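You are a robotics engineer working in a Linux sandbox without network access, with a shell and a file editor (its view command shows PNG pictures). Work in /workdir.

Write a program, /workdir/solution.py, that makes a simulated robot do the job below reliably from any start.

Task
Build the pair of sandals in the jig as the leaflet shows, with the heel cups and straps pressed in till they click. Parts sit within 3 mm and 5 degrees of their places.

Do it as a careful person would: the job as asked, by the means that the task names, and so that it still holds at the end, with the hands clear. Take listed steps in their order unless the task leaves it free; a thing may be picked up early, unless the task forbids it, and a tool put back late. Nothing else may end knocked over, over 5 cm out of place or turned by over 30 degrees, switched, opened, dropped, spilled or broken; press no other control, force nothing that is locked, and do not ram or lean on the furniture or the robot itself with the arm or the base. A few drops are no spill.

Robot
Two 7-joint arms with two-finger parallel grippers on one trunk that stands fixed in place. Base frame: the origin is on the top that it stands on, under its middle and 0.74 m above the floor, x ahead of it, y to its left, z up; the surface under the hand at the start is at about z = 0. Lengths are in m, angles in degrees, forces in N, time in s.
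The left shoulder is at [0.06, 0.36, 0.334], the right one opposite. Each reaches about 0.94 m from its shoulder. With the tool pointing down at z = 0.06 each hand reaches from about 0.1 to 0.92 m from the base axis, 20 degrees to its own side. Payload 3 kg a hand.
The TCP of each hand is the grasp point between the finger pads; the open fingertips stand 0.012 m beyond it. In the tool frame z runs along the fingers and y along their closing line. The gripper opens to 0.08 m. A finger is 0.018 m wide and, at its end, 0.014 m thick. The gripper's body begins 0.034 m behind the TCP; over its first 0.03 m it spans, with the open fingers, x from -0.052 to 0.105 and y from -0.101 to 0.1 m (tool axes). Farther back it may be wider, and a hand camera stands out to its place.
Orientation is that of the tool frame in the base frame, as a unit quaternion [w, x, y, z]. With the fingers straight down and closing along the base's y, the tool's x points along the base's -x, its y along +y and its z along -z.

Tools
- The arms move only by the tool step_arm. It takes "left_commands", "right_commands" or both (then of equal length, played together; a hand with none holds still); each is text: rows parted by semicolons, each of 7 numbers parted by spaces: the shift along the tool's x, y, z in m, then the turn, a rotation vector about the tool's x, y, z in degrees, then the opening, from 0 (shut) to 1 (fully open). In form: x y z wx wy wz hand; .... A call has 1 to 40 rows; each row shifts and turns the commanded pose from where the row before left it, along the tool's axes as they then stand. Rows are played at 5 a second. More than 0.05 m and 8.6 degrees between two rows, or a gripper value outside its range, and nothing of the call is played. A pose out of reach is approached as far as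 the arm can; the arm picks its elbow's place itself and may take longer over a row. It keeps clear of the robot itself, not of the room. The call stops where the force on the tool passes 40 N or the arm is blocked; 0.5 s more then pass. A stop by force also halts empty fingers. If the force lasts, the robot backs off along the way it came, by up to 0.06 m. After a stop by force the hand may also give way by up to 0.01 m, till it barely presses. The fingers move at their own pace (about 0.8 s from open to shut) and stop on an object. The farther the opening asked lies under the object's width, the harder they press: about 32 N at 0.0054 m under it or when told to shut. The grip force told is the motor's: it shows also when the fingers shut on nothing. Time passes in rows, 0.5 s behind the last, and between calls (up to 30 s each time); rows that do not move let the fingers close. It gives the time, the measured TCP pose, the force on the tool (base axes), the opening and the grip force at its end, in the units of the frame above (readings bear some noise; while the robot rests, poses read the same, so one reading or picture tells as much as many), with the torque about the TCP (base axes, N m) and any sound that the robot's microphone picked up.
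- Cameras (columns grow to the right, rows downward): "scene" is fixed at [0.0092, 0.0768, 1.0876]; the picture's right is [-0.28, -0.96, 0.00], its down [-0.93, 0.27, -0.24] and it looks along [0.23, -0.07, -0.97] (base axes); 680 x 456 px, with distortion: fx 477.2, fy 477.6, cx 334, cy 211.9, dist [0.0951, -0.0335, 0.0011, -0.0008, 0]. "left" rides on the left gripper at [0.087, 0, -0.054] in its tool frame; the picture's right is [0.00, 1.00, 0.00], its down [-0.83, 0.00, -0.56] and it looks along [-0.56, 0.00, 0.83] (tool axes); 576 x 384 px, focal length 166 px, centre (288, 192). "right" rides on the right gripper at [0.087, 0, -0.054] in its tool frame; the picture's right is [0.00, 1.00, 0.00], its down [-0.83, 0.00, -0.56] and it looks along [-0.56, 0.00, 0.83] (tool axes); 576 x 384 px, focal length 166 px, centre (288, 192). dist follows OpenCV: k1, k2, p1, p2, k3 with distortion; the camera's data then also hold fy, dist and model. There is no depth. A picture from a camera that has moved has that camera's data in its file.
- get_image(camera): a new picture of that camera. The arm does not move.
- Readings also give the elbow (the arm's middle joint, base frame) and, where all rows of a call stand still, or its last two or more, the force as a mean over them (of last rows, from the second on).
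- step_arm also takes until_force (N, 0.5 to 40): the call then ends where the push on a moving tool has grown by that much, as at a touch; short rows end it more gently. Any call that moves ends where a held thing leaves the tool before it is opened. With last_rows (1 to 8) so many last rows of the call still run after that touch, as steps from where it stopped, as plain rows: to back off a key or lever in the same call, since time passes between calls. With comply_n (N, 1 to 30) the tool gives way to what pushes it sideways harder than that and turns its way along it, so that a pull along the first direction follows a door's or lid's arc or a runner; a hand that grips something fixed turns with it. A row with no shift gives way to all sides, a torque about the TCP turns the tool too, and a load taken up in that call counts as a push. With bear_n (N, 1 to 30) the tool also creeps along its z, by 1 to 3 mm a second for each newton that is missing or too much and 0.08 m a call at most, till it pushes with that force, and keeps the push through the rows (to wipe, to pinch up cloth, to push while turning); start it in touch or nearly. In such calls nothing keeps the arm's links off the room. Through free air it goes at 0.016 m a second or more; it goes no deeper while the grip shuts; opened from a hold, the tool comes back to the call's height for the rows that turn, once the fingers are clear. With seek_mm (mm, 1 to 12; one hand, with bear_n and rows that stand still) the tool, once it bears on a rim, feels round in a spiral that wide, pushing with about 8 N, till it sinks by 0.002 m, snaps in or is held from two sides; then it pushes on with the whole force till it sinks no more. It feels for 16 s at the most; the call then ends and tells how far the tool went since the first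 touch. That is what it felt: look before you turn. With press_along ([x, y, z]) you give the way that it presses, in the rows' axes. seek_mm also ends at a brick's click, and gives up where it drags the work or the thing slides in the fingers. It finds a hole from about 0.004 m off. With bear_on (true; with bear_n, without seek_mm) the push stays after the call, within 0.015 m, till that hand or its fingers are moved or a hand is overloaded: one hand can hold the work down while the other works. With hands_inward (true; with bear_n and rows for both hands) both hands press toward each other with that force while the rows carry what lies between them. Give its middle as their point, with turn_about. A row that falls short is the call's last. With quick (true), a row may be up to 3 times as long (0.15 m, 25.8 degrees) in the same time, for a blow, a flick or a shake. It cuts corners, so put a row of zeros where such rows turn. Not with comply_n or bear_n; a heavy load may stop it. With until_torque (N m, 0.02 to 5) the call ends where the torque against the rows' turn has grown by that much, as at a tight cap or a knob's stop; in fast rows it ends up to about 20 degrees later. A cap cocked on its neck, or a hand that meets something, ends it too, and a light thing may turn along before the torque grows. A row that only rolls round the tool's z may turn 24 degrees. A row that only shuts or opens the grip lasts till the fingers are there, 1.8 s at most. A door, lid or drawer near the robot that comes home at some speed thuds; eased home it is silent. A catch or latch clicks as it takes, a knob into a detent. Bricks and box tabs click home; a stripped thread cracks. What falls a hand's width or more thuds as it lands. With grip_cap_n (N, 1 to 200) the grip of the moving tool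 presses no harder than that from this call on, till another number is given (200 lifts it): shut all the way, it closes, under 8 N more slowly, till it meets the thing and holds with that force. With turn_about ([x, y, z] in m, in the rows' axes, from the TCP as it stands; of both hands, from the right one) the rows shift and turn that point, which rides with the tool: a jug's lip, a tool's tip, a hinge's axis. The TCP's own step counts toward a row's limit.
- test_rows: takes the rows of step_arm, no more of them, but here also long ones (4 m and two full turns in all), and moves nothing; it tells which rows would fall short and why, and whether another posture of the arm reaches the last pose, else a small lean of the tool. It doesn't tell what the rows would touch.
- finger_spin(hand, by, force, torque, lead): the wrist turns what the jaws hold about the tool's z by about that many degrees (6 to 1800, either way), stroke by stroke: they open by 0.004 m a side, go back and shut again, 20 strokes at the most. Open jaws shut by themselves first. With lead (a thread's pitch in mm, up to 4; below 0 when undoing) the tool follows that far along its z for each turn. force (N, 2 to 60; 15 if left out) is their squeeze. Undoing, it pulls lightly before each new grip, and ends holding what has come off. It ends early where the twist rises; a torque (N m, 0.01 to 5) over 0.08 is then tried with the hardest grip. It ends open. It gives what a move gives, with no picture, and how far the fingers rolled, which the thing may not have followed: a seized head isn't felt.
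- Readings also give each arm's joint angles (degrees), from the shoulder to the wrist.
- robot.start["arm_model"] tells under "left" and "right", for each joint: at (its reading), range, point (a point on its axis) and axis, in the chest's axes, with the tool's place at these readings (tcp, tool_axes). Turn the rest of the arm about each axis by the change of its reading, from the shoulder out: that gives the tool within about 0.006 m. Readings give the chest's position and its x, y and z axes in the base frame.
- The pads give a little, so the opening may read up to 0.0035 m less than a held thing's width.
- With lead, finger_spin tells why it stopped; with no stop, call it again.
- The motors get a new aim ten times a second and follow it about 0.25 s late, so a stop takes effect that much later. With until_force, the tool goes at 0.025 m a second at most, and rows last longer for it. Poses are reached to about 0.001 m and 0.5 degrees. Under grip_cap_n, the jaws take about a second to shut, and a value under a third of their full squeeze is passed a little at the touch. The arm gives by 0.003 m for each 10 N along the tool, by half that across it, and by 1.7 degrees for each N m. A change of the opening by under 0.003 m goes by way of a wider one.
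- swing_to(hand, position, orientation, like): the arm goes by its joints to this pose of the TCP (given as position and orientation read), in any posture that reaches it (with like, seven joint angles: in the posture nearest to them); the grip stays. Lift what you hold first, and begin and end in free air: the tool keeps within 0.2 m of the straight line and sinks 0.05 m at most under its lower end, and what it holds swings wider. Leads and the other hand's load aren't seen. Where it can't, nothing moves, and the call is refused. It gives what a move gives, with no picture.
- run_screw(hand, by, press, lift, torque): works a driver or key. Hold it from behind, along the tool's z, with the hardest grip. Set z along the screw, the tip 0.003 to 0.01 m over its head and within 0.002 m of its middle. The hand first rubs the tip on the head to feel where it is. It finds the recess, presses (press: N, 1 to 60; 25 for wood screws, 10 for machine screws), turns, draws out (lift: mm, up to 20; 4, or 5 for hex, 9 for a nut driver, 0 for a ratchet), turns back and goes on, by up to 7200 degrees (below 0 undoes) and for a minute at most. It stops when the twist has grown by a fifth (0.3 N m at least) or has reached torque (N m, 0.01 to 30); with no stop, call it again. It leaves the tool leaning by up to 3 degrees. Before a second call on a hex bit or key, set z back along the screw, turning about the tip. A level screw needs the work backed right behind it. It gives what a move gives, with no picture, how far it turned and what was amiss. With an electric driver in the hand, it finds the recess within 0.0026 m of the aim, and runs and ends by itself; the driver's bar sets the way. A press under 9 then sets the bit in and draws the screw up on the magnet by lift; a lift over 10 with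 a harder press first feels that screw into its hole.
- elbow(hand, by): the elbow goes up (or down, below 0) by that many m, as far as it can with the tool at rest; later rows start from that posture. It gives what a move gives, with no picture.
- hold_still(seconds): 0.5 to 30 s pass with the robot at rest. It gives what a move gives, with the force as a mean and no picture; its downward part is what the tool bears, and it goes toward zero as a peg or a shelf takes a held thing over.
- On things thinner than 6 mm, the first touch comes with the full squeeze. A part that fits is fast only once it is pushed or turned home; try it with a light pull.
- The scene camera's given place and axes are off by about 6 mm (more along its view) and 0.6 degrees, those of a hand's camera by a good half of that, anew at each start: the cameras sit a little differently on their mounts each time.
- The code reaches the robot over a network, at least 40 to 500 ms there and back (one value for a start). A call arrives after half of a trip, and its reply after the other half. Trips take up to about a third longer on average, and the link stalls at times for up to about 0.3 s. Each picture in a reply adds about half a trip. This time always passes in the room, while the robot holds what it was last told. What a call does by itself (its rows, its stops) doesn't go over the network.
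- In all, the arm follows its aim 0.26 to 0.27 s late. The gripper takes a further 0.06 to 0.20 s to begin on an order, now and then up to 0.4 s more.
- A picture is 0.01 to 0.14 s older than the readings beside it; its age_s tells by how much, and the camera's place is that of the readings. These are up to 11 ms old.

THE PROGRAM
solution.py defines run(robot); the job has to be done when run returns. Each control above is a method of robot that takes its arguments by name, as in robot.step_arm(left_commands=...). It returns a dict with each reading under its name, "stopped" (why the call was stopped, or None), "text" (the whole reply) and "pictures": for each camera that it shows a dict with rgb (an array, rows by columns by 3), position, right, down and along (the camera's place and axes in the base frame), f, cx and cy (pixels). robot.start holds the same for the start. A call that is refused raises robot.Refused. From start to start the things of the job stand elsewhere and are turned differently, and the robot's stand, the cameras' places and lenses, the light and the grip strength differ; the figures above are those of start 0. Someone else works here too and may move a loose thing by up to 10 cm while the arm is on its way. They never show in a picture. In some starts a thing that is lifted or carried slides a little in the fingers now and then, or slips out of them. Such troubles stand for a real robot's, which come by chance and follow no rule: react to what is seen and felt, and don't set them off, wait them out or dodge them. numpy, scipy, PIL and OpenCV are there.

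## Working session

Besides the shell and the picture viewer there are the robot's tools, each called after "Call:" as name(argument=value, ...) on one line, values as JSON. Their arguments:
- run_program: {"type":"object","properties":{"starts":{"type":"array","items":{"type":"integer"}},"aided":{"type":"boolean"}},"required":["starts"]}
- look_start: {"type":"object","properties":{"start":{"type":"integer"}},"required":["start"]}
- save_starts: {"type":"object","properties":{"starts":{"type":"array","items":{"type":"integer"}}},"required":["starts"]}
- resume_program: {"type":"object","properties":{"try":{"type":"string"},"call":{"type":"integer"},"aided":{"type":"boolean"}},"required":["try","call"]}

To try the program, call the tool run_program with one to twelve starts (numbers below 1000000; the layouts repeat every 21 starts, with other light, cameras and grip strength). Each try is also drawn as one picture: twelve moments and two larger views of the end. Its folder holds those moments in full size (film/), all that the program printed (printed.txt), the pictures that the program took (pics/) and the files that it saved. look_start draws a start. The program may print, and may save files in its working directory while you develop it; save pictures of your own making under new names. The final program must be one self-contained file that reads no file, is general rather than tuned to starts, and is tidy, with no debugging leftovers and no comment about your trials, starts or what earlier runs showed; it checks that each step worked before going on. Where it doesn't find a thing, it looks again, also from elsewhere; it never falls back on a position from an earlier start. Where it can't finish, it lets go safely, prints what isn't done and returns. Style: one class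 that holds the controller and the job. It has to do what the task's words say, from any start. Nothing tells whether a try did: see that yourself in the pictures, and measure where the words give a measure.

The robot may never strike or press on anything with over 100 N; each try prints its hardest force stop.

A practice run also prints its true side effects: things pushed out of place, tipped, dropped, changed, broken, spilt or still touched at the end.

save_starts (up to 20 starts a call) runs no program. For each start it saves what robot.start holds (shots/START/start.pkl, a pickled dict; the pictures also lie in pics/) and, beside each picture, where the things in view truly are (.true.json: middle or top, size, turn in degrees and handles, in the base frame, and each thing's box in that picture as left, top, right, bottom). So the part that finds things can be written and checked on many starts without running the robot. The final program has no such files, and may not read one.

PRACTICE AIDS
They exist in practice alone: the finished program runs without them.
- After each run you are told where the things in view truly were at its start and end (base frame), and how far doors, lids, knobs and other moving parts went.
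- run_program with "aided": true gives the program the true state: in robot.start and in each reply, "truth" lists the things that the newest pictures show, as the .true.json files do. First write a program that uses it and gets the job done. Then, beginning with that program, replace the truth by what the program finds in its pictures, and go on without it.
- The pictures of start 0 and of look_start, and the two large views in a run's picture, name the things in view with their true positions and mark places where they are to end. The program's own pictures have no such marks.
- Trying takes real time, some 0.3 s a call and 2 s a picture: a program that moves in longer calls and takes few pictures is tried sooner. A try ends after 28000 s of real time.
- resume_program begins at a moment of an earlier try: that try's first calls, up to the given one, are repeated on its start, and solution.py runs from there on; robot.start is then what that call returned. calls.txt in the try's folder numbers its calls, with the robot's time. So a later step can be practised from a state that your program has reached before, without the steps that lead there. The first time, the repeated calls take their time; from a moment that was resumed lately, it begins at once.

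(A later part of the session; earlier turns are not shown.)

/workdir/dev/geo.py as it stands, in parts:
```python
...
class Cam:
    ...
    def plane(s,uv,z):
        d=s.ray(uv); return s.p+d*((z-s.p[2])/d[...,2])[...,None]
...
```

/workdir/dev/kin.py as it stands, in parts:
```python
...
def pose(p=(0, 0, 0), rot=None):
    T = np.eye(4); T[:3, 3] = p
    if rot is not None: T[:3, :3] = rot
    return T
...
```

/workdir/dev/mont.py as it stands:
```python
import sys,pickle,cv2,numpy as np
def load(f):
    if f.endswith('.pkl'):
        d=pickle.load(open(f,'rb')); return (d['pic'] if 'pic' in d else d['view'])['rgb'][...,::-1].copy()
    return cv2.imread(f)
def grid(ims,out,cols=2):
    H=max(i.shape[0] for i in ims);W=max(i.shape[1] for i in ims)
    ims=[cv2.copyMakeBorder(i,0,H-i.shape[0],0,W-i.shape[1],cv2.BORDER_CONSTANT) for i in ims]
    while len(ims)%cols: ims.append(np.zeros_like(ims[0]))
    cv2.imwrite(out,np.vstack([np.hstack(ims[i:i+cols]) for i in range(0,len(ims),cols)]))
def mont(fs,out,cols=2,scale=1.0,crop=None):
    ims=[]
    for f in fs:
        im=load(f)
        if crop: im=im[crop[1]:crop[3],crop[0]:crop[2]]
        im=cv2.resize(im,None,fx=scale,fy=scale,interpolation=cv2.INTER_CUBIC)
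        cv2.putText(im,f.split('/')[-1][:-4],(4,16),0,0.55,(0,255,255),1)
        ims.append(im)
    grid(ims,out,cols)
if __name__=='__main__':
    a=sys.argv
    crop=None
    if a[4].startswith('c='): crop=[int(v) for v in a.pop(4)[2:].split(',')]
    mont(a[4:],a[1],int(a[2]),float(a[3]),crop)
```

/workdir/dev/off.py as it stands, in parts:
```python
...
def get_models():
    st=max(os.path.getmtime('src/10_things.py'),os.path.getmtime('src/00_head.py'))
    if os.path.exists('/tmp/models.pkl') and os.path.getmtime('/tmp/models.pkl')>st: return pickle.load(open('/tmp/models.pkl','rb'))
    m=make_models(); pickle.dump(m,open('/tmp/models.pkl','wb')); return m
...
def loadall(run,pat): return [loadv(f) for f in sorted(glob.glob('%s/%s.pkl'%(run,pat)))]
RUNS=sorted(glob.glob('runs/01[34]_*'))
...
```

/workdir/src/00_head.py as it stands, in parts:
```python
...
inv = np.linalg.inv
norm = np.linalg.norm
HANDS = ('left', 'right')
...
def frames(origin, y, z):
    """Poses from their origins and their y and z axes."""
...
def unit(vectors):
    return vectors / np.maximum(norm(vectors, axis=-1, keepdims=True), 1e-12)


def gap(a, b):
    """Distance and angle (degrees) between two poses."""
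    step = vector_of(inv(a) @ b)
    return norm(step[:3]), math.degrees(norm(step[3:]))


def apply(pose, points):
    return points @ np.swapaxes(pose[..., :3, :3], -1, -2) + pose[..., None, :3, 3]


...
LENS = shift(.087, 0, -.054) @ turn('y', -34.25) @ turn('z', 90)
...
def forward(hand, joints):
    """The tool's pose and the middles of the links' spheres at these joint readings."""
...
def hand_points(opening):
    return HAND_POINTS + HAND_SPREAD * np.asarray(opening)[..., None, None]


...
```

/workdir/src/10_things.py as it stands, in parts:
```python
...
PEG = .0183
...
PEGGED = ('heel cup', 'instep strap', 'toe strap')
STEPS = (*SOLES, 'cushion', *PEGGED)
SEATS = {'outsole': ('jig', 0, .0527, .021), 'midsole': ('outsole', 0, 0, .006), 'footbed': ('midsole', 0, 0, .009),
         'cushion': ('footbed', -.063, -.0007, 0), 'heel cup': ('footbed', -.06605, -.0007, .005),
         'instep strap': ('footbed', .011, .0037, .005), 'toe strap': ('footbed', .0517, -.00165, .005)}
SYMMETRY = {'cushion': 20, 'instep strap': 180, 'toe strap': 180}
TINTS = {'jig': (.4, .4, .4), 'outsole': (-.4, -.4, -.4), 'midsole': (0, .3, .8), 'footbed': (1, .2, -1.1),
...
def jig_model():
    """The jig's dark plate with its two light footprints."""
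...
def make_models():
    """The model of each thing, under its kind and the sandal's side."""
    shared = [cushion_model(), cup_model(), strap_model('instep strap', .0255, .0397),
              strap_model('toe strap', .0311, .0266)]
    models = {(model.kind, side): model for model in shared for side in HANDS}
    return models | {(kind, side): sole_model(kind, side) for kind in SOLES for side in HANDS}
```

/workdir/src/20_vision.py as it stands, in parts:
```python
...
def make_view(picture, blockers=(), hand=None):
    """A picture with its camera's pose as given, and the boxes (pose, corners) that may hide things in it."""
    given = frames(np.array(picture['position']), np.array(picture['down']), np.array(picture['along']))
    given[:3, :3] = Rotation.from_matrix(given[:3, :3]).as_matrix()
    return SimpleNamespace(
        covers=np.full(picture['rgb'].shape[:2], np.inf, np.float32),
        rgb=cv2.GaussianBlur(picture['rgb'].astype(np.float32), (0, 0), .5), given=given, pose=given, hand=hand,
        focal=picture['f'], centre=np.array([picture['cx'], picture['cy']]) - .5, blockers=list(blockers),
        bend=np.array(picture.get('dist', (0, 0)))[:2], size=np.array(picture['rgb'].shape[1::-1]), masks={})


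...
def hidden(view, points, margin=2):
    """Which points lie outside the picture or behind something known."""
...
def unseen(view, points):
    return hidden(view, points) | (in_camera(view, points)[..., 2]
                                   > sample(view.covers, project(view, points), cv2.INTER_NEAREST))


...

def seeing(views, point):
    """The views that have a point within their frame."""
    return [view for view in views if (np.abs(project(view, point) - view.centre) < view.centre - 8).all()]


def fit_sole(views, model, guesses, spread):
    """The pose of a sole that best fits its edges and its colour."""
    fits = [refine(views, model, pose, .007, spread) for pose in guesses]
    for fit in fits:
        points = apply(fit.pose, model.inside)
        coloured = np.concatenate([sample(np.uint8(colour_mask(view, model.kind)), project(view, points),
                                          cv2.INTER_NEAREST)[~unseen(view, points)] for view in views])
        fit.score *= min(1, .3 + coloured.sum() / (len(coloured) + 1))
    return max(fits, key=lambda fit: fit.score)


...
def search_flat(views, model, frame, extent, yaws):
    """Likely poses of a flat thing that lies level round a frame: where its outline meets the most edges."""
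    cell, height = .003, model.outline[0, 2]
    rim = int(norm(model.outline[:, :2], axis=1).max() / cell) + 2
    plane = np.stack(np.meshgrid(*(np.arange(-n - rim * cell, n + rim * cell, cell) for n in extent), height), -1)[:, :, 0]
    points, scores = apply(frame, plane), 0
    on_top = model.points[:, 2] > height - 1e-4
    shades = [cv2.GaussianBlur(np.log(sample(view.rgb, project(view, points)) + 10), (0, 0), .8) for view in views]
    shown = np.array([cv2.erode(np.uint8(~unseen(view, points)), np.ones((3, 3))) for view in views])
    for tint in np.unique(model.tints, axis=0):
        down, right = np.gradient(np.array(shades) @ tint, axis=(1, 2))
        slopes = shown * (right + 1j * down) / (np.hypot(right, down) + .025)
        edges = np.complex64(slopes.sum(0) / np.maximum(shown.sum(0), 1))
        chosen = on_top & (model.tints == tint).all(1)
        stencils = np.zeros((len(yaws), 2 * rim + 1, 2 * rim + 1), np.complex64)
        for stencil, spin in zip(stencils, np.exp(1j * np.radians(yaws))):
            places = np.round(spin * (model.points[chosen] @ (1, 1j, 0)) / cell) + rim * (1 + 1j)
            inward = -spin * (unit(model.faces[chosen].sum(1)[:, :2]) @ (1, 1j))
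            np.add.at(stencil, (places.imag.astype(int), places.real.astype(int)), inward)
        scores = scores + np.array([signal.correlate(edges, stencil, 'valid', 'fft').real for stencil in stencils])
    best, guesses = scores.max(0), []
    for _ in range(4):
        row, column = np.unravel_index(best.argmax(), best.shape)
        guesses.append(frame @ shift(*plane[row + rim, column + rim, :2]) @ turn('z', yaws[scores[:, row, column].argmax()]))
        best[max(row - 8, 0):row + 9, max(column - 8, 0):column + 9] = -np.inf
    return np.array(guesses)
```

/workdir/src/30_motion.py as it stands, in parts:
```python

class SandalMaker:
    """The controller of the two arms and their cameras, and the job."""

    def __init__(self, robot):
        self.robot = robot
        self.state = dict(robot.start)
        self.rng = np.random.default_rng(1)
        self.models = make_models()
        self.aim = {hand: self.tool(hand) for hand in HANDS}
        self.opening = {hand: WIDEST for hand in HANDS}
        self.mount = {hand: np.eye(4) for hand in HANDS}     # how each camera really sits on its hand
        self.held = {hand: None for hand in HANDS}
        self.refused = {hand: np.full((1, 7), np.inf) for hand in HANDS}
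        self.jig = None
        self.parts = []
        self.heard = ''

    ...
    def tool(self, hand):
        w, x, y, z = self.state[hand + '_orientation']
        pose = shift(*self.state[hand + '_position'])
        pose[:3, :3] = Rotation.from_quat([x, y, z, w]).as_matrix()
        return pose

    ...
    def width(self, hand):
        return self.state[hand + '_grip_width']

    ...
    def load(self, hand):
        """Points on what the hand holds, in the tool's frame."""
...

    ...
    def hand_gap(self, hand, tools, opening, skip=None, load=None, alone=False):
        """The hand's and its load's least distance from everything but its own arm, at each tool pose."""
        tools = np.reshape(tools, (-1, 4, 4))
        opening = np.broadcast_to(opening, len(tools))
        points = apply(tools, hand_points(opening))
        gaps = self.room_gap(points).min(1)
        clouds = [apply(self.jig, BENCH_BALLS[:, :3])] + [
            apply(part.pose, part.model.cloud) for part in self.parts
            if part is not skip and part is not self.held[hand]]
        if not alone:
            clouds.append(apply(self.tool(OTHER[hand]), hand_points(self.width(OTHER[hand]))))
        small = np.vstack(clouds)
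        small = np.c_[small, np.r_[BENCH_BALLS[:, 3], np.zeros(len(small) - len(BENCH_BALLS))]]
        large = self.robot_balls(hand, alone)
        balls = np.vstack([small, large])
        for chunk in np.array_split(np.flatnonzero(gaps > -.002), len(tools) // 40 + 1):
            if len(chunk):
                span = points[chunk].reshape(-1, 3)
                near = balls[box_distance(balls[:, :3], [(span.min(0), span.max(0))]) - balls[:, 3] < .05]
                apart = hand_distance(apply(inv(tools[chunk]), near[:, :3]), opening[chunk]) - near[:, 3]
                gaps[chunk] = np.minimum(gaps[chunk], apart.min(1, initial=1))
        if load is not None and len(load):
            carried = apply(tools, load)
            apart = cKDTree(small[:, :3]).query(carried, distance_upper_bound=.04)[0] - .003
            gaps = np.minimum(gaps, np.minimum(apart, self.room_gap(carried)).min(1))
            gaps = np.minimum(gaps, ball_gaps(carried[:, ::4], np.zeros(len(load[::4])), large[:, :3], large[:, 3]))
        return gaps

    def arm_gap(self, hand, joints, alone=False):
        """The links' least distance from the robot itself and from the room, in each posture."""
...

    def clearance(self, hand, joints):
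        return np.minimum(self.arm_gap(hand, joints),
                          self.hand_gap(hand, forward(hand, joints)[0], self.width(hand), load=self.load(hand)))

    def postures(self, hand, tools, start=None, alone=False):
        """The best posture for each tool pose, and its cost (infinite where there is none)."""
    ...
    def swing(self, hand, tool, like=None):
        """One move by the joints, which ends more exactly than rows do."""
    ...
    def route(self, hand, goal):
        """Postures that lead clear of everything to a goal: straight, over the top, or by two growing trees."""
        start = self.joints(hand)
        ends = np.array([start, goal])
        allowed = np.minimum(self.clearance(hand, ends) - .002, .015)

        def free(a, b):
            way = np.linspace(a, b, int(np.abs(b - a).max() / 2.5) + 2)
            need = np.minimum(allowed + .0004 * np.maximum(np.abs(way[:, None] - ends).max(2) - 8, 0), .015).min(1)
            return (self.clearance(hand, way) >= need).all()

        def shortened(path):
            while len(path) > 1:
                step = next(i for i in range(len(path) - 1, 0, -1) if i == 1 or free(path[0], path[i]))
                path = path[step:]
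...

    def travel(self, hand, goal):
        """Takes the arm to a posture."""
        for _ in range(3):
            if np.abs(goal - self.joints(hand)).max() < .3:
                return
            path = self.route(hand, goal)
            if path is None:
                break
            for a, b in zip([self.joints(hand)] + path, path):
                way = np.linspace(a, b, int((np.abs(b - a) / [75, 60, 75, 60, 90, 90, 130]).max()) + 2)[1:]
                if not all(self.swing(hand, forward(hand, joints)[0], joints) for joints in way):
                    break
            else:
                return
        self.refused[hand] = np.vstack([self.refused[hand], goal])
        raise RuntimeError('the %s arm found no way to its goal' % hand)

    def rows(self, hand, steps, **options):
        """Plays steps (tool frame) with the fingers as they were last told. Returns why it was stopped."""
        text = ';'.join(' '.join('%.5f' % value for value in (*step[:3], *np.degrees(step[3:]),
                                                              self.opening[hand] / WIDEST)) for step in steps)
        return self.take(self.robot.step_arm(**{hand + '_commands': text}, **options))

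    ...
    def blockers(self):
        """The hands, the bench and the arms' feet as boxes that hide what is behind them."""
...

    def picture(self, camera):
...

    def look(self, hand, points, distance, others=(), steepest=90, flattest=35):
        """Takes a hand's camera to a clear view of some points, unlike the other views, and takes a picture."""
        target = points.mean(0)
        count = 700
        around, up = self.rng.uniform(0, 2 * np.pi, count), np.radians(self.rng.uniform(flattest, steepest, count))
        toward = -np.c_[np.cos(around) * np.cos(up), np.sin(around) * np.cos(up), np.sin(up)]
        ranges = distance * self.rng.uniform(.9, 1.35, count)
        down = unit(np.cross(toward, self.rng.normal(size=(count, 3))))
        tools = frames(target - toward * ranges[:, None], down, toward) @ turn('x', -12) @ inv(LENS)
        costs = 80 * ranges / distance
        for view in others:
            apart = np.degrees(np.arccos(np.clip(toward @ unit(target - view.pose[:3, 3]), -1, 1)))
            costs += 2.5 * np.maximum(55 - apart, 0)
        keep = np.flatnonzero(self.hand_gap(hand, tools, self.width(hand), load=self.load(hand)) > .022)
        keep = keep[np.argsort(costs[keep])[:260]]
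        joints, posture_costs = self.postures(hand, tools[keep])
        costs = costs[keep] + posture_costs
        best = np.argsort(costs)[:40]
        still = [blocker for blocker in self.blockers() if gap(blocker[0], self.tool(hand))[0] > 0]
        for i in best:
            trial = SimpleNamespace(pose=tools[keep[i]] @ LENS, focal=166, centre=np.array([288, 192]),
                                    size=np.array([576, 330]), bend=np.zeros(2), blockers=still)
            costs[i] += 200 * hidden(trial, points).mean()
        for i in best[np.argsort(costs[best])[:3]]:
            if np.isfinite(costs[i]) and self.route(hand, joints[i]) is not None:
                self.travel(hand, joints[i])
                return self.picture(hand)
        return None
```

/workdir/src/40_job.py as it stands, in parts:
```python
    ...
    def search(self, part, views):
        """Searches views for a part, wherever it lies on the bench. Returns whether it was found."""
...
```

```bash
sleep 20; cat /tmp/bash_jobs.1000/8d008a5d359e/stdout | head -120; ls /tmp/bash_jobs.1000/8d008a5d359e/; which py-spy
```

```text
{('cushion', 'left'): (18, 28, 12, 324), ('heel cup', 'left'): (358, 89, 162, 1682), ('instep strap', 'left'): (728, 84, 120, 1558), ('toe strap', 'left'): (628, 62, 116, 1514), ('outsole', 'left'): (8, 211, 97, 564), ('midsole', 'left'): (8, 195, 128, 331), ('footbed', 'left'): (8, 154, 95, 367)} 184
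runs/013_start19
  outsole  left  10.8s 13.9s 0.63 [ 46.33 375.72  14.54   2.91   0.02  -0.32] 0.5
  outsole  right 11.0s 14.0s 0.69 [  44.88 -375.93   16.85    0.45   -0.04   -0.05] 0.5
  midsole  left  11.0s 14.3s 0.87 [ 45.04 181.58  16.02   0.41  -0.2   -0.07] 0.2
  midsole  right 10.8s 13.9s 0.87 [  44.73 -180.41   17.03   -0.02   -0.09    0.11] 0.2
  footbed  left  9.7s 13.2s 0.85 [ 45.49 279.13  15.91   0.08  -0.27  -0.03] 0.3
  footbed  right 9.9s 13.2s 0.83 [  44.56 -278.05   17.15   -0.16   -0.16   -0.01] 0.2
  instep strap spots 4 3.7s [0.76] [144.46 127.64  13.29] err 10 doubt 0.7 low -1.2
  instep strap spots 3 4.0s [0.7] [ 122.48 -124.48    7.74] err 9 doubt 0.7 low -1.6
  toe strap    spots 4 2.8s [0.69] [128.05 225.01   8.8 ] err 8 doubt 0.5 low -1.4
  toe strap    spots 2 3.5s [0.76] [ 109.46 -195.48   31.06] err 1 doubt 0.5 low -0.5
  cushion      spots 2 1.2s [0.67] [ 201.81 -163.85   18.74] err 1 doubt 2.9 low -1.2
  cushion      spots 1 1.2s [0.66] [201.29 146.24  17.98] err 1 doubt 2.8 low 1.1
  heel cup     spots 3 3.4s [0.76] [ 222.06 -463.51   32.36] err 0 doubt 1.0 low -0.3
  heel cup     spots 2 7.3s [0.41 0.35] [188.77 217.52  33.26] err 12 doubt 1.0 low -14.5
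runs/013_start6
  outsole  left  10.1s 13.2s 0.65 [ 45.42 375.42  16.41   0.44   0.33  -0.01] 0.5
  outsole  right 9.5s 12.2s 0.59 [  45.42 -376.53   17.04   -1.96    0.37    0.25] 0.4
  midsole  left  8.9s 11.7s 0.89 [ 44.9  179.99  17.25  -0.14  -0.14  -0.1 ] 0.2
  midsole  right 9.0s 12.1s 0.83 [  44.84 -180.86   16.97   -0.3    -0.11    0.14] 0.2
  footbed  left  9.3s 13.0s 0.88 [ 44.96 278.09  16.75   0.16   0.16   0.15] 0.3
  footbed  right 8.9s 12.0s 0.52 [ 44.9  275.73  16.87  -0.59   0.28  -1.19] 0.5
  instep strap spots 3 3.4s [0.7] [203.09  18.67  37.29] err 1 doubt 0.7 low -0.6
  instep strap spots 2 2.7s [0.79] [ 327.46 -498.47    9.57] err 10 doubt 0.8 low 0.1
  toe strap    spots 3 3.1s [0.79] [186.08 145.46  13.48] err 1 doubt 0.8 low -0.3
  toe strap    spots 2 1.3s [0.75] [ 159.98 -439.32    5.6 ] err 586 doubt 6.4 low -14.9
  cushion      spots 2 1.4s [0.66] [252.59 145.94  21.51] err 1 doubt 3.5 low 0.2
  cushion      spots 1 1.2s [0.72] [ 252.05 -164.91   21.06] err 0 doubt 3.3 low -1.7
  heel cup     spots 2 3.5s [0.75] [ 182.78 -175.9    32.85] err 1 doubt 0.5 low -0.7
  heel cup     spots 1 3.9s [0.79] [186.3  308.25  33.58] err 1 doubt 0.5 low -0.2
runs/013_start9
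  outsole  left  9.3s 12.4s 0.76 [ 44.4  376.01  17.08  -0.5    0.     0.06] 0.4
  outsole  right 10.0s 13.1s 0.61 [  45.21 -376.     16.44    0.87    0.01   -0.06] 0.3
  midsole  left  10.4s 13.6s 0.92 [ 44.57 180.58  16.99  -0.     0.06   0.13] 0.2
  midsole  right 10.3s 13.4s 0.89 [  44.87 -180.9    16.69   -0.05   -0.15    0.06] 0.1
  footbed  left  9.1s 12.4s 0.91 [ 44.36 278.22  17.01   0.21   0.04   0.04] 0.3
  footbed  right 9.1s 12.6s 0.85 [  44.83 -278.38   16.85   -0.09   -0.07    0.08] 0.2
  instep strap spots 3 2.9s [0.79] [170.66 281.33   8.87] err 9 doubt 0.6 low 0.0
  instep strap spots 2 2.4s [0.71] [ 168.14 -163.49    9.38] err 9 doubt 1.1 low -0.6
  toe strap    spots 4 3.2s [0.71] [ 284.43 -480.15   36.54] err 2 doubt 1.1 low -10.8
  toe strap    spots 3 2.7s [0.77] [233.14 404.48   9.41] err 9 doubt 0.8 low 0.4
  cushion      spots 2 1.2s [0.58] [251.21  94.86  21.27] err 1 doubt 2.5 low -5.0
  cushion      spots 2 1.0s [0.71] [ 251.35 -215.     20.74] err 1 doubt 3.2 low -3.1
  heel cup     spots 2 5.4s [0.42 0.51] [153.78  -2.17  20.  ] err 3 doubt 1.5 low -11.0
  heel cup     spots 1 2.5s [0.45] [168.89 -44.35  26.72] err 4 doubt 1.4 low -12.7
runs/014_start0
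  outsole  left  9.3s 12.5s 0.52 [ 44.97 374.61  14.69   4.58  -0.16  -0.15] 0.4
  outsole  right 9.6s 12.6s 0.39 [ 45.53 373.59  15.63   0.89   0.36  -1.04] 0.6
  midsole  left  7.5s 10.7s 0.81 [ 44.75 180.11  17.66   0.21  -0.37  -0.05] 0.3
  midsole  right 10.2s 13.3s 0.80 [  45.09 -180.95   16.77   -0.11   -0.23    0.02] 0.2
  footbed  left  9.9s 13.4s 0.78 [ 44.66 278.    17.29   0.11  -0.08  -0.06] 0.3
  footbed  right 9.5s 12.9s 0.77 [  45.61 -279.21   16.77   -0.38   -0.11    0.15] 0.3
  instep strap spots 3 3.1s [0.7] [ 200.4  -200.28   15.43] err 9 doubt 0.5 low -0.6
  instep strap spots 2 1.4s [0.62] [159.59 258.9   20.21] err 6 doubt 2.5 low 2.9
  toe strap    spots 3 3.1s [0.74] [ 382.72 -575.49   29.66] err 2 doubt 2.5 low -3.9
  toe strap    spots 2 3.3s [0.7] [436.59 332.31  30.53] err 1 doubt 0.8 low -0.7
  cushion      spots 2 1.4s [0.64] [252.86  44.8   16.99] err 1 doubt 2.4 low -4.5
  cushion      spots 1 1.4s [0.66] [ 251.22 -265.08   20.85] err 1 doubt 2.4 low -5.9
  heel cup     spots 2 2.7s [0.67] [184.88 176.94  32.35] err 0 doubt 0.6 low -1.0
  heel cup     spots 1 3.7s [0.49] [ 205.44 -370.7    24.24] err 30 doubt 1.0 low -14.2
runs/014_start13
  outsole  left  9.4s 12.5s 0.67 [ 45.79 374.97  14.93   1.51   0.41  -0.47] 0.8
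  outsole  right 10.7s 13.6s 0.59 [  44.89 -375.83   16.61    0.48    0.18    0.29] 0.4
  midsole  left  10.0s 13.2s 0.76 [ 44.67 180.    17.05  -0.5   -0.31  -0.03] 0.4
  midsole  right 8.4s 11.5s 0.69 [  44.16 -181.48   17.37   -0.53   -0.22    0.23] 0.2
  footbed  left  9.5s 13.0s 0.79 [ 45.2  277.67  16.07  -0.28  -0.08  -0.03] 0.3
  footbed  right 10.1s 13.5s 0.74 [  44.5  -279.02   18.14   -0.51   -0.29    0.14] 0.2
  instep strap spots 3 3.7s [0.74] [202.35 130.41  14.95] err 8 doubt 0.3 low -0.6
  instep strap spots 2 4.2s [0.79] [ 151.36 -105.48    8.95] err 9 doubt 0.5 low 0.1
  toe strap    spots 4 3.7s [0.78] [188.95 298.16  12.98] err 1 doubt 0.5 low -0.3
  toe strap    spots 2 3.6s [0.68] [191.11  -5.65  31.59] err 1 doubt 0.9 low -0.2
  cushion      spots 2 1.4s [0.66] [252.03 245.24  22.09] err 0 doubt 2.9 low 0.7
  cushion      spots 1 1.4s [0.67] [252.29 -63.64  19.85] err 1 doubt 2.4 low -7.3
  heel cup     spots 3 10.8s [0.49 0.46 0.8 ] [ 233.17 -367.7    32.26] err 1 doubt 0.6 low -0.6
  heel cup     spots 2 7.4s [0.49 0.46] [246.28 331.08  34.48] err 12 doubt 1.4 low -14.5
runs/014_start17
  outsole  left  10.2s 13.4s 0.52 [ 47.56 376.26  16.69   0.68   0.3   -0.26] 0.6
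  outsole  right 10.3s 13.1s 0.52 [  42.18 -376.36   16.55    1.86    1.1     0.35] 0.7
  midsole  left  9.9s 13.1s 0.73 [ 44.87 180.5   17.01   0.29  -0.32  -0.16] 0.3
  midsole  right 9.4s 12.1s 0.63 [  44.99 -180.57   17.08   -0.16    0.38   -0.66] 0.3
  footbed  left  9.8s 13.0s 0.41 [ 48.22 278.22  14.24   2.95  -0.3    0.42] 0.4
  footbed  right 9.3s 12.7s 0.47 [  44.   -276.98   15.69   -3.67   -0.43    1.  ] 0.3
  instep strap spots 3 3.5s [0.76] [ 279.98 -598.3     9.14] err 10 doubt 0.8 low -0.6
  instep strap spots 2 6.8s [0.27 0.27] [146.78  49.17  34.03] err 26 doubt 1.2 low 7.2
  toe strap    spots 3 1.4s [0.62] [ 169.87 -474.09   10.64] err 8 doubt 1.3 low -1.2
  toe strap    spots 2 1.6s [0.78] [153.99 187.01  31.56] err 1 doubt 0.8 low -1.2
  cushion      spots 2 1.4s [0.61] [251.73  44.3   22.52] err 1 doubt 2.5 low -6.0
  cushion      spots 2 1.4s [0.6] [ 252.25 -265.95   21.15] err 1 doubt 2.9 low 0.1
  heel cup     spots 2 3.9s [0.61] [ 200.36 -167.14   33.14] err 5 doubt 0.8 low -3.6
  heel cup     spots 1 3.2s [0.66] [ 411.93 -579.92   36.59] err 2 doubt 1.4 low 2.4
runs/014_start4
  outsole  left  8.5s 11.7s 0.54 [ 45.41 376.59  15.41  -1.49  -0.27   0.4 ] 0.8
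  outsole  right 10.0s 12.9s 0.68 [  45.18 -375.53   16.83    0.8     0.11    0.16] 0.4
  midsole  left  9.9s 12.8s 0.84 [ 44.85 180.8   16.84   0.35  -0.23  -0.11] 0.4
  midsole  right 10.0s 13.1s 0.89 [  44.8  -180.16   17.25   -0.01   -0.14    0.08] 0.2
  footbed  left  8.8s 12.0s 0.48 [ 44.46 276.2   15.59   3.6   -0.98  -0.21] 0.4
  footbed  right 10.3s 13.8s 0.51 [  45.19 -278.22   14.45   -5.1    -0.02   -0.09] 0.4
  instep strap spots 2 3.4s [0.74] [389.92 544.02  33.79] err 1 doubt 2.1 low -5.5
  instep strap spots 1 2.7s [0.76] [ 184.07 -210.15   39.64] err 2 doubt 1.5 low 0.8pid
stderr
stdout
waiterwhich: no py-spy in (/usr/local/sbin:/usr/local/bin:/usr/sbin:/usr/bin:/sbin:/bin)
```

```bash
cd /workdir; kill -- -$(cat /tmp/bash_jobs.1000/8d008a5d359e/pid) 2>/dev/null; python3 - <<'E'
p='src/20_vision.py'; s=open(p).read()
old=s[s.index("def seeing("):s.index("def fit_sole(")]
s=s.replace(old,'''def nearest(views, point):
    """The views that show a point best: from near by and from above."""
    sharpness = [(view.pose[2, 3] - point[2]) / norm(view.pose[:3, 3] - point) ** 3 * ~hidden(view, point[None], 12)[0]
                 for view in views]
    return [views[i] for i in np.argsort(sharpness)[:-4:-1] if sharpness[i] > max(2, .15 * max(sharpness))]


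''')
s=s.replace("""    shown = np.array([cv2.erode(np.uint8(~unseen(view, points)), np.ones((3, 3))) for view in views])
""","""    shown = np.array([cv2.erode(cv2.resize(np.uint8(~unseen(view, points[1::3, 1::3])), plane.shape[1::-1]),
                                np.ones((3, 3))) for view in views])
    shown = shown * np.array([norm(points - view.pose[:3, 3], axis=-1) ** -4 for view in views])
""")
s=s.replace("edges = np.complex64(slopes.sum(0) / np.maximum(shown.sum(0), 1))","edges = np.complex64(slopes.sum(0) / (shown.sum(0) + 1e-3))")
s=s.replace("""        covers=np.full(picture['rgb'].shape[:2], np.inf, np.float32),
""","""        covers=np.full(picture['rgb'].shape[:2], np.inf, np.float32),
""")
open(p,'w').write(s)

p='src/10_things.py'; s=open(p).read()
old=s[s.index("SEATS = {"):s.index("SYMMETRY")]
s=s.replace(old,'''SEATS = {'outsole': (0, .0527, .021), 'midsole': (0, .0527, .027), 'footbed': (0, .0527, .036),     # in the jig
         'cushion': (-.063, -.0007, 0), 'heel cup': (-.06605, -.0007, .005),                          # on the footbed
         'instep strap': (.011, .0037, .005), 'toe strap': (.0517, -.00165, .005)}
ENTRY = {'outsole': .029, 'midsole': .023, 'footbed': .014, 'cushion': .005} | dict.fromkeys(PEGGED, PEG)
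''')
open(p,'w').write(s)

p='src/30_motion.py'; s=open(p).read()
s=s.replace('''

class SandalMaker:''','''

# ---------------------------------------------------------------- the robot and the job

BACK = .035          # how far behind a grasp the open hand starts and ends
LOOSE = .008         # how much wider than a part the fingers must be able to open
HOVER = .018         # how far over its holes or the jig's pins a part is first held
CRUISE = .075        # the height that a hand keeps where it has nothing to do lower down
HANDOVER = 160       # what passing a part between the hands costs, against an awkward grip or posture
FREE = (.01, .01, .01, .3, .3, .3)       # how far a fit may be expected to shift and turn a pose
FLAT = (.01, .01, .005, .05, .05, .3)
LEVEL = (.01, .01, .001, .001, .001, .1)
STEADY = (.002, .002, .001, .02, .02, .04)
HELD = (.003, .003, .003, .1, .1, .1)
SEATED = (.002, .002, .0005, .004, .004, .02)


class SandalMaker:''',1)
s=s.replace("""        self.jig = None
        self.parts = []
""","""        self.jig, self.jig_model = None, jig_model()
        self.parts = [SimpleNamespace(kind=kind, side=side, model=models[kind, side], pose=np.eye(4), known=False,
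                                      sure=False, clicked=False, failures=np.zeros(len(models[kind, side].grasps.costs)))
                      for kind in STEPS for side in HANDS]
""").replace("self.models = make_models()","models = make_models()")
s=s.replace("if part is not skip and part is not self.held[hand]]","if part.known and part is not skip and part is not self.held[hand]]")
s=s.replace("""    def clearance(self, hand, joints):
""","""    def lowest(self, hand, tools):
        return apply(tools, np.vstack([hand_points(self.width(hand)), self.load(hand)]))[..., 2].min(-1)

    def clearance(self, hand, joints):
""")
s=s.replace("""        allowed = np.minimum(self.clearance(hand, ends) - .002, .015)
""","""        allowed = np.minimum(self.clearance(hand, ends) - .002, .015)
        floor = np.minimum(self.lowest(hand, forward(hand, ends)[0]) - .004, CRUISE)
""")
s=s.replace("""            need = np.minimum(allowed + .0004 * np.maximum(np.abs(way[:, None] - ends).max(2) - 8, 0), .015).min(1)
            return (self.clearance(hand, way) >= need).all()
""","""            away = np.maximum(np.abs(way[:, None] - ends).max(2) - 4, 0)
            high = self.lowest(hand, forward(hand, way)[0]) >= np.minimum(floor + .002 * away, CRUISE).min(1)
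            return high.all() and (self.clearance(hand, way) >= np.minimum(allowed + .0006 * away, .018).min(1)).all()
""").replace("self.clearance(hand, ends) - .002, .015)","self.clearance(hand, ends) - .002, .018)")
old=s[s.index("    def look("):]
s=s.replace(old,'''    def look(self, hand, points, distance, others=(), steepest=90, flattest=35, margin=.022):
        """Takes a hand's camera to a clear view of some points, unlike the other views, and takes a picture."""
        target, count, draw = points.mean(0), 1200, self.rng.uniform
        still = [blocker for blocker in self.blockers() if gap(blocker[0], self.tool(hand))[0] > 0]
        for farthest in (1.4, 1.8, 2.4):
            around, up = draw(0, 2 * np.pi, count), np.radians(draw(flattest, steepest, count))
            toward = -np.c_[np.cos(around) * np.cos(up), np.sin(around) * np.cos(up), np.sin(up)]
            ranges = distance * draw(.9, farthest, count)
            tools = frames(target - toward * ranges[:, None], unit(np.cross(toward, draw(-1, 1, (count, 3)))), toward)
            tools[:, :3, :3] = tools[:, :3, :3] @ Rotation.from_euler('yx', draw((-.25, -.35), (.25, -.1), (count, 2))).as_matrix()
            tools = tools @ inv(LENS)
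            costs = 100 * ranges / distance
            for view in others:
                between = np.degrees(np.arccos(np.clip(toward @ unit(target - view.pose[:3, 3]), -1, 1)))
                costs += 2.5 * np.maximum(np.maximum(55 - between, between - 125), 0)
            keep = np.flatnonzero(self.lowest(hand, tools) > CRUISE)
            keep = keep[np.argsort(costs[keep])[:500]]
            keep = keep[self.hand_gap(hand, tools[keep], self.width(hand), load=self.load(hand)) > margin][:200]
            joints, posture_costs = self.postures(hand, tools[keep])
            costs = costs[keep] + posture_costs + np.where(self.arm_gap(hand, joints) < margin - .015, np.inf, 0)
            best = np.argsort(costs)[:40]
            for i in best:
                trial = SimpleNamespace(pose=tools[keep[i]] @ LENS, focal=166, centre=np.array([288, 192]),
                                        size=np.array([576, 330]), bend=np.zeros(2), blockers=still)
                costs[i] += 250 * hidden(trial, points).mean()
            for i in best[np.argsort(costs[best])[:3]]:
                if np.isfinite(costs[i]) and self.travel(hand, joints[i], needed=False):
                    return self.picture(hand)
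        raise RuntimeError('the %s hand finds no place to look from' % hand)
''')
old=s[s.index("    def travel("):s.index("    def rows(")]
s=s.replace(old,'''    def travel(self, hand, goal, needed=True):
        """Takes the arm to a posture. Returns whether it got there."""
        for _ in range(3):
            if np.abs(goal - self.joints(hand)).max() < .3:
                return True
            path = self.route(hand, goal)
            if path is None:
                break
            for a, b in zip([self.joints(hand)] + path, path):
                way = np.linspace(a, b, int((np.abs(b - a) / [75, 60, 75, 60, 90, 90, 130]).max()) + 2)[1:]
                if not all(self.swing(hand, forward(hand, joints)[0], joints) for joints in way):
                    break
            else:
                return True
        self.refused[hand] = np.vstack([self.refused[hand], goal])
        if needed:
            raise RuntimeError('the %s arm found no way to its goal' % hand)
        return False

''')
open(p,'w').write(s)
E
cat > /tmp/t8.py <<'E'
exec(open('dev/off.py').read())
cal=pickle.load(open('/tmp/cal.pkl','rb')); M=get_models(); make_models=lambda:M
ims=[]
def note(s,*a,part=None,fit=None):
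    if part: 
        c=apply(inv(s.jig)@fit.pose,part.model.middle[None])[0]*1e3
        print('  %-5s %-12s %.2f doubt %.1f'%(part.side,part.kind,fit.score,fit.doubt*1e3),c,'%.1fs'%(time.time()-t),flush=True)
        if fit.score<.58: ims.extend(draw(v,[(part.model,fit.pose)],1.6,70,text='%s %s %.2f'%(run[-7:],part.kind,fit.score)) for v in (nearest(s.views,fit.pose[:3,3])*3)[:3])
SandalMaker.note=note
for run in RUNS[int(sys.argv[1])::2]:
    vs=loadall(run,'far_*')+loadall(run,'cal_*0'); jig,mo=cal[run]
    for v in vs: v.pose=v.given@mo[v.hand]
    print(run); j=SandalMaker(SimpleNamespace(start=pickle.load(open('shots/0/start.pkl','rb')))); j.jig=jig
    for part in sorted(j.parts,key=lambda p:p.kind=='heel cup'):
        t=time.time()
        if not j.search(part,vs): print('  NOT FOUND',part.kind)
grid(ims,'v/a%s.png'%sys.argv[1],6)
E
export OMP_NUM_THREADS=1 OPENBLAS_NUM_THREADS=1; python3 -c "exec(open('dev/off.py').read()); get_models()"; (timeout 500 python3 /tmp/t8.py 0 > /tmp/o0 2>&1 & timeout 500 python3 /tmp/t8.py 1 > /tmp/o1 2>&1; wait); cat /tmp/o0 /tmp/o1
```

```text
runs/013_start19
  left  outsole      0.63 doubt 0.5 [ 46.22 375.36  17.47] 2.3s
  right outsole      0.72 doubt 2.4 [  44.76 -375.48   18.65] 2.0s
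  left  midsole      0.89 doubt 0.2 [ 44.88 181.32  20.56] 2.7s
  right midsole      0.88 doubt 0.2 [  44.41 -180.15   21.66] 2.9s
  left  footbed      0.88 doubt 0.5 [ 45.66 279.03  18.07] 2.9s
  right footbed      0.87 doubt 0.2 [  44.6  -277.93   19.66] 2.8s
  left  cushion      0.67 doubt 2.9 [-115.24 -154.27   19.82] 1.1s
  right cushion      0.65 doubt 3.1 [-115.39  155.86   20.83] 1.2s
  left  instep strap 0.76 doubt 0.5 [-172.33  137.67   13.27] 4.0s
  right instep strap 0.69 doubt 0.9 [-194.5  -114.35    9.58] 2.4s
  left  toe strap    0.69 doubt 0.5 [-188.26  234.67    8.95] 2.3s
  right toe strap    0.76 doubt 0.5 [-207.72 -185.72   32.06] 2.8s
  left  heel cup     0.51 doubt 1.2 [ -96.1  -453.73   23.91] 1.7s
  NOT FOUND heel cup
runs/013_start9
  left  outsole      0.87 doubt 1.5 [ 44.16 375.68  19.23] 1.9s
  right outsole      0.64 doubt 0.3 [  45.02 -375.81   19.31] 2.1s
  left  midsole      0.93 doubt 0.2 [ 44.52 180.43  21.44] 2.1s
  right midsole      0.92 doubt 0.3 [  44.67 -180.32   21.61] 2.4s
  left  footbed      0.58 doubt 1.1 [ 43.73 274.69  19.06] 2.7s
  right footbed      0.84 doubt 0.2 [  44.97 -278.11   19.15] 2.7s
  left  cushion      0.73 doubt 2.1 [-115.55  154.98   20.75] 1.3s
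  right cushion      0.76 doubt 3.3 [-115.06 -155.06   20.45] 0.8s
  left  instep strap 0.79 doubt 0.6 [-196.75  341.52   10.22] 2.4s
  right instep strap 0.71 doubt 1.1 [-198.63 -103.3    10.18] 2.5s
  left  toe strap    0.77 doubt 0.8 [-134.44  464.76   10.94] 2.8s
  right toe strap    0.24 doubt 13.7 [ 51.89 389.51  30.26] 1.4s
  right toe strap    0.20 doubt 14.4 [ 66.86 386.51  12.83] 2.7s
  NOT FOUND toe strap
  left  heel cup     0.42 doubt 1.3 [-195.1    20.29   29.74] 2.1s
  left  heel cup     0.58 doubt 5.8 [-218.33   63.39   25.25] 3.4s
  right heel cup     0.64 doubt 0.9 [-193.78   17.17   34.24] 2.6s
runs/014_start13
  left  outsole      0.69 doubt 1.0 [ 45.57 374.78  18.24] 2.2s
  right outsole      0.68 doubt 0.5 [  44.8  -375.64   19.56] 2.7s
  left  midsole      0.85 doubt 0.4 [ 44.55 179.81  21.51] 3.2s
  right midsole      0.78 doubt 0.2 [  44.06 -181.32   21.94] 2.9s
  left  footbed      0.90 doubt 1.1 [ 45.1  278.09  19.45] 3.0s
  right footbed      0.80 doubt 0.2 [  44.36 -278.81   20.62] 3.0s
  left  cushion      0.66 doubt 2.9 [-114.72  155.63   23.09] 1.5s
  right cushion      0.67 doubt 2.4 [-114.91 -153.25   21.21] 1.4s
  left  instep strap 0.74 doubt 0.3 [-164.57   40.86   16.08] 3.7s
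  right instep strap 0.80 doubt 0.5 [-215.91 -194.94   10.34] 2.4s
  left  toe strap    0.78 doubt 0.5 [-177.73  208.64   13.91] 3.9s
  right toe strap    0.76 doubt 1.3 [-175.22  -95.5    31.11] 2.3s
  left  heel cup     0.80 doubt 0.6 [-134.47 -457.27   33.97] 3.4s
  NOT FOUND heel cup
runs/014_start4
  left  outsole      0.68 doubt 0.8 [ 45.54 374.64  17.62] 2.4s
  right outsole      0.71 doubt 1.2 [  45.21 -375.15   19.95] 1.7s
  left  midsole      0.88 doubt 0.4 [ 44.67 180.51  21.38] 3.2s
  right midsole      0.91 doubt 0.2 [  44.7  -180.     21.71] 2.7s
  left  footbed      0.85 doubt 0.3 [ 44.88 278.27  19.16] 2.9s
  right footbed      0.86 doubt 0.2 [  44.45 -277.25   19.63] 2.9s
  left  cushion      0.67 doubt 3.3 [-114.    155.84   21.31] 1.3s
  right cushion      0.72 doubt 2.5 [-114.34 -154.15   20.29] 1.3s
  left  instep strap 0.76 doubt 2.4 [ 21.72 455.48  38.09] 1.4s
  right instep strap 0.76 doubt 1.5 [-182.99 -299.69   41.01] 2.7s
  left  toe strap    0.65 doubt 0.8 [-183.58  124.02   15.46] 3.9s
  right toe strap    0.80 doubt 1.1 [-194.2  -375.88   34.07] 2.5s
  left  heel cup     0.54 doubt 4.2 [   8.42 -457.02   24.13] 0.9s
  right heel cup     0.66 doubt 0.6 [-210.01  362.25   33.47] 3.4s
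runs/013_start6
  left  outsole      0.65 doubt 0.5 [ 45.36 375.19  19.4 ] 2.6s
  right outsole      0.70 doubt 1.2 [  45.53 -375.96   18.77] 2.1s
  left  midsole      0.92 doubt 0.4 [ 44.85 180.48  21.11] 2.6s
  right midsole      0.87 doubt 0.2 [  44.75 -180.71   21.46] 2.5s
  left  footbed      0.90 doubt 0.3 [ 44.88 278.    19.16] 2.6s
  right footbed      0.89 doubt 0.3 [  44.85 -278.74   19.49] 2.5s
  left  cushion      0.73 doubt 2.7 [-115.42  155.11   20.13] 1.1s
  right cushion      0.60 doubt 3.7 [-115.67 -154.19   24.59] 0.7s
  left  instep strap 0.70 doubt 0.7 [-164.31   28.93   38.17] 3.1s
  right instep strap 0.79 doubt 0.8 [ -39.73 -488.18   10.47] 2.7s
  left  toe strap    0.80 doubt 0.5 [-181.03  155.31   14.83] 2.2s
  right toe strap    0.75 doubt 6.4 [-207.24 -429.09    6.58] 1.3s
  left  heel cup     0.75 doubt 0.5 [-184.53 -165.65   33.77] 3.3s
  right heel cup     0.79 doubt 0.5 [-181.21  318.5    34.42] 3.2s
runs/014_start0
  left  outsole      0.60 doubt 0.4 [ 45.05 376.17  19.  ] 2.4s
  right outsole      0.57 doubt 1.2 [  46.33 -376.17   18.14] 2.2s
  left  midsole      0.80 doubt 0.5 [ 44.59 179.89  22.2 ] 2.6s
  right midsole      0.81 doubt 0.2 [  45.01 -180.8    21.21] 2.1s
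  left  footbed      0.87 doubt 0.3 [ 44.43 277.57  19.63] 2.5s
  right footbed      0.82 doubt 0.3 [  45.61 -279.02   19.38] 2.4s
  left  cushion      0.64 doubt 2.4 [-114.57  155.19   18.26] 1.2s
  right cushion      0.66 doubt 2.4 [-115.55 -154.7    21.61] 1.3s
  left  instep strap 0.70 doubt 0.5 [-166.51  -90.     16.3 ] 2.9s
  right instep strap 0.62 doubt 2.5 [-208.29  369.08   21.85] 1.6s
  left  toe strap    0.75 doubt 5.1 [  16.44 -467.56   21.69] 1.2s
  right toe strap    0.77 doubt 3.8 [ 68.08 442.98  30.63] 1.4s
  left  heel cup     0.67 doubt 0.6 [-182.83  287.16   33.85] 2.8s
  right heel cup     0.49 doubt 1.0 [-161.1  -260.42   24.83] 3.6s
runs/014_start17
  left  outsole      0.54 doubt 0.5 [ 46.33 376.71  20.19] 2.8s
  left  outsole      0.40 doubt 1.2 [  42.16 -371.98   15.55] 2.8s
  left  outsole      0.54 doubt 0.5 [ 46.33 376.71  20.19] 5.8s
  left  outsole      0.40 doubt 1.2 [  42.16 -371.98   15.55] 5.9s
  left  outsole      0.41 doubt 0.7 [ 44.64 378.15  28.78] 11.6s
  left  outsole      0.30 doubt 1.2 [  28.65 -382.95   41.6 ] 11.6s
  NOT FOUND outsole
  right outsole      0.59 doubt 1.1 [  42.27 -375.81   17.89] 3.0s
  left  midsole      0.80 doubt 0.4 [ 44.71 180.42  21.38] 2.8s
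  right midsole      0.85 doubt 0.4 [  44.78 -179.9    21.97] 2.9s
  left  footbed      0.70 doubt 0.5 [ 47.41 279.12  19.66] 3.2s
  right footbed      0.73 doubt 0.3 [  44.77 -278.54   19.05] 2.8s
  left  cushion      0.62 doubt 2.2 [-114.85  156.44   21.22] 1.5s
  right cushion      0.60 doubt 2.9 [-116.21 -154.81   21.52] 1.4s
  left  instep strap 0.78 doubt 0.8 [ -90.73 -487.36    9.77] 2.7s
  right instep strap 0.27 doubt 1.2 [-219.54  161.03   34.07] 4.0s
  right instep strap 0.46 doubt 0.9 [-224.14  152.45   21.01] 7.0s
  left  toe strap    0.62 doubt 2.7 [-200.38 -363.25   14.77] 1.1s
  right toe strap    0.78 doubt 0.8 [-211.39  298.82   31.57] 1.8s
  left  heel cup     0.61 doubt 0.8 [-167.45  -55.64   33.36] 4.0s
  right heel cup     0.66 doubt 1.4 [  41.27 -469.83   37.42] 2.6s
```

```bash
cd /workdir; python3 -c "
import cv2,numpy as np
a,b=cv2.imread('v/a0.png'),cv2.imread('v/a1.png'); cv2.imwrite('v/a.png',np.vstack([a,b]))"
```

```text
(no output)
```

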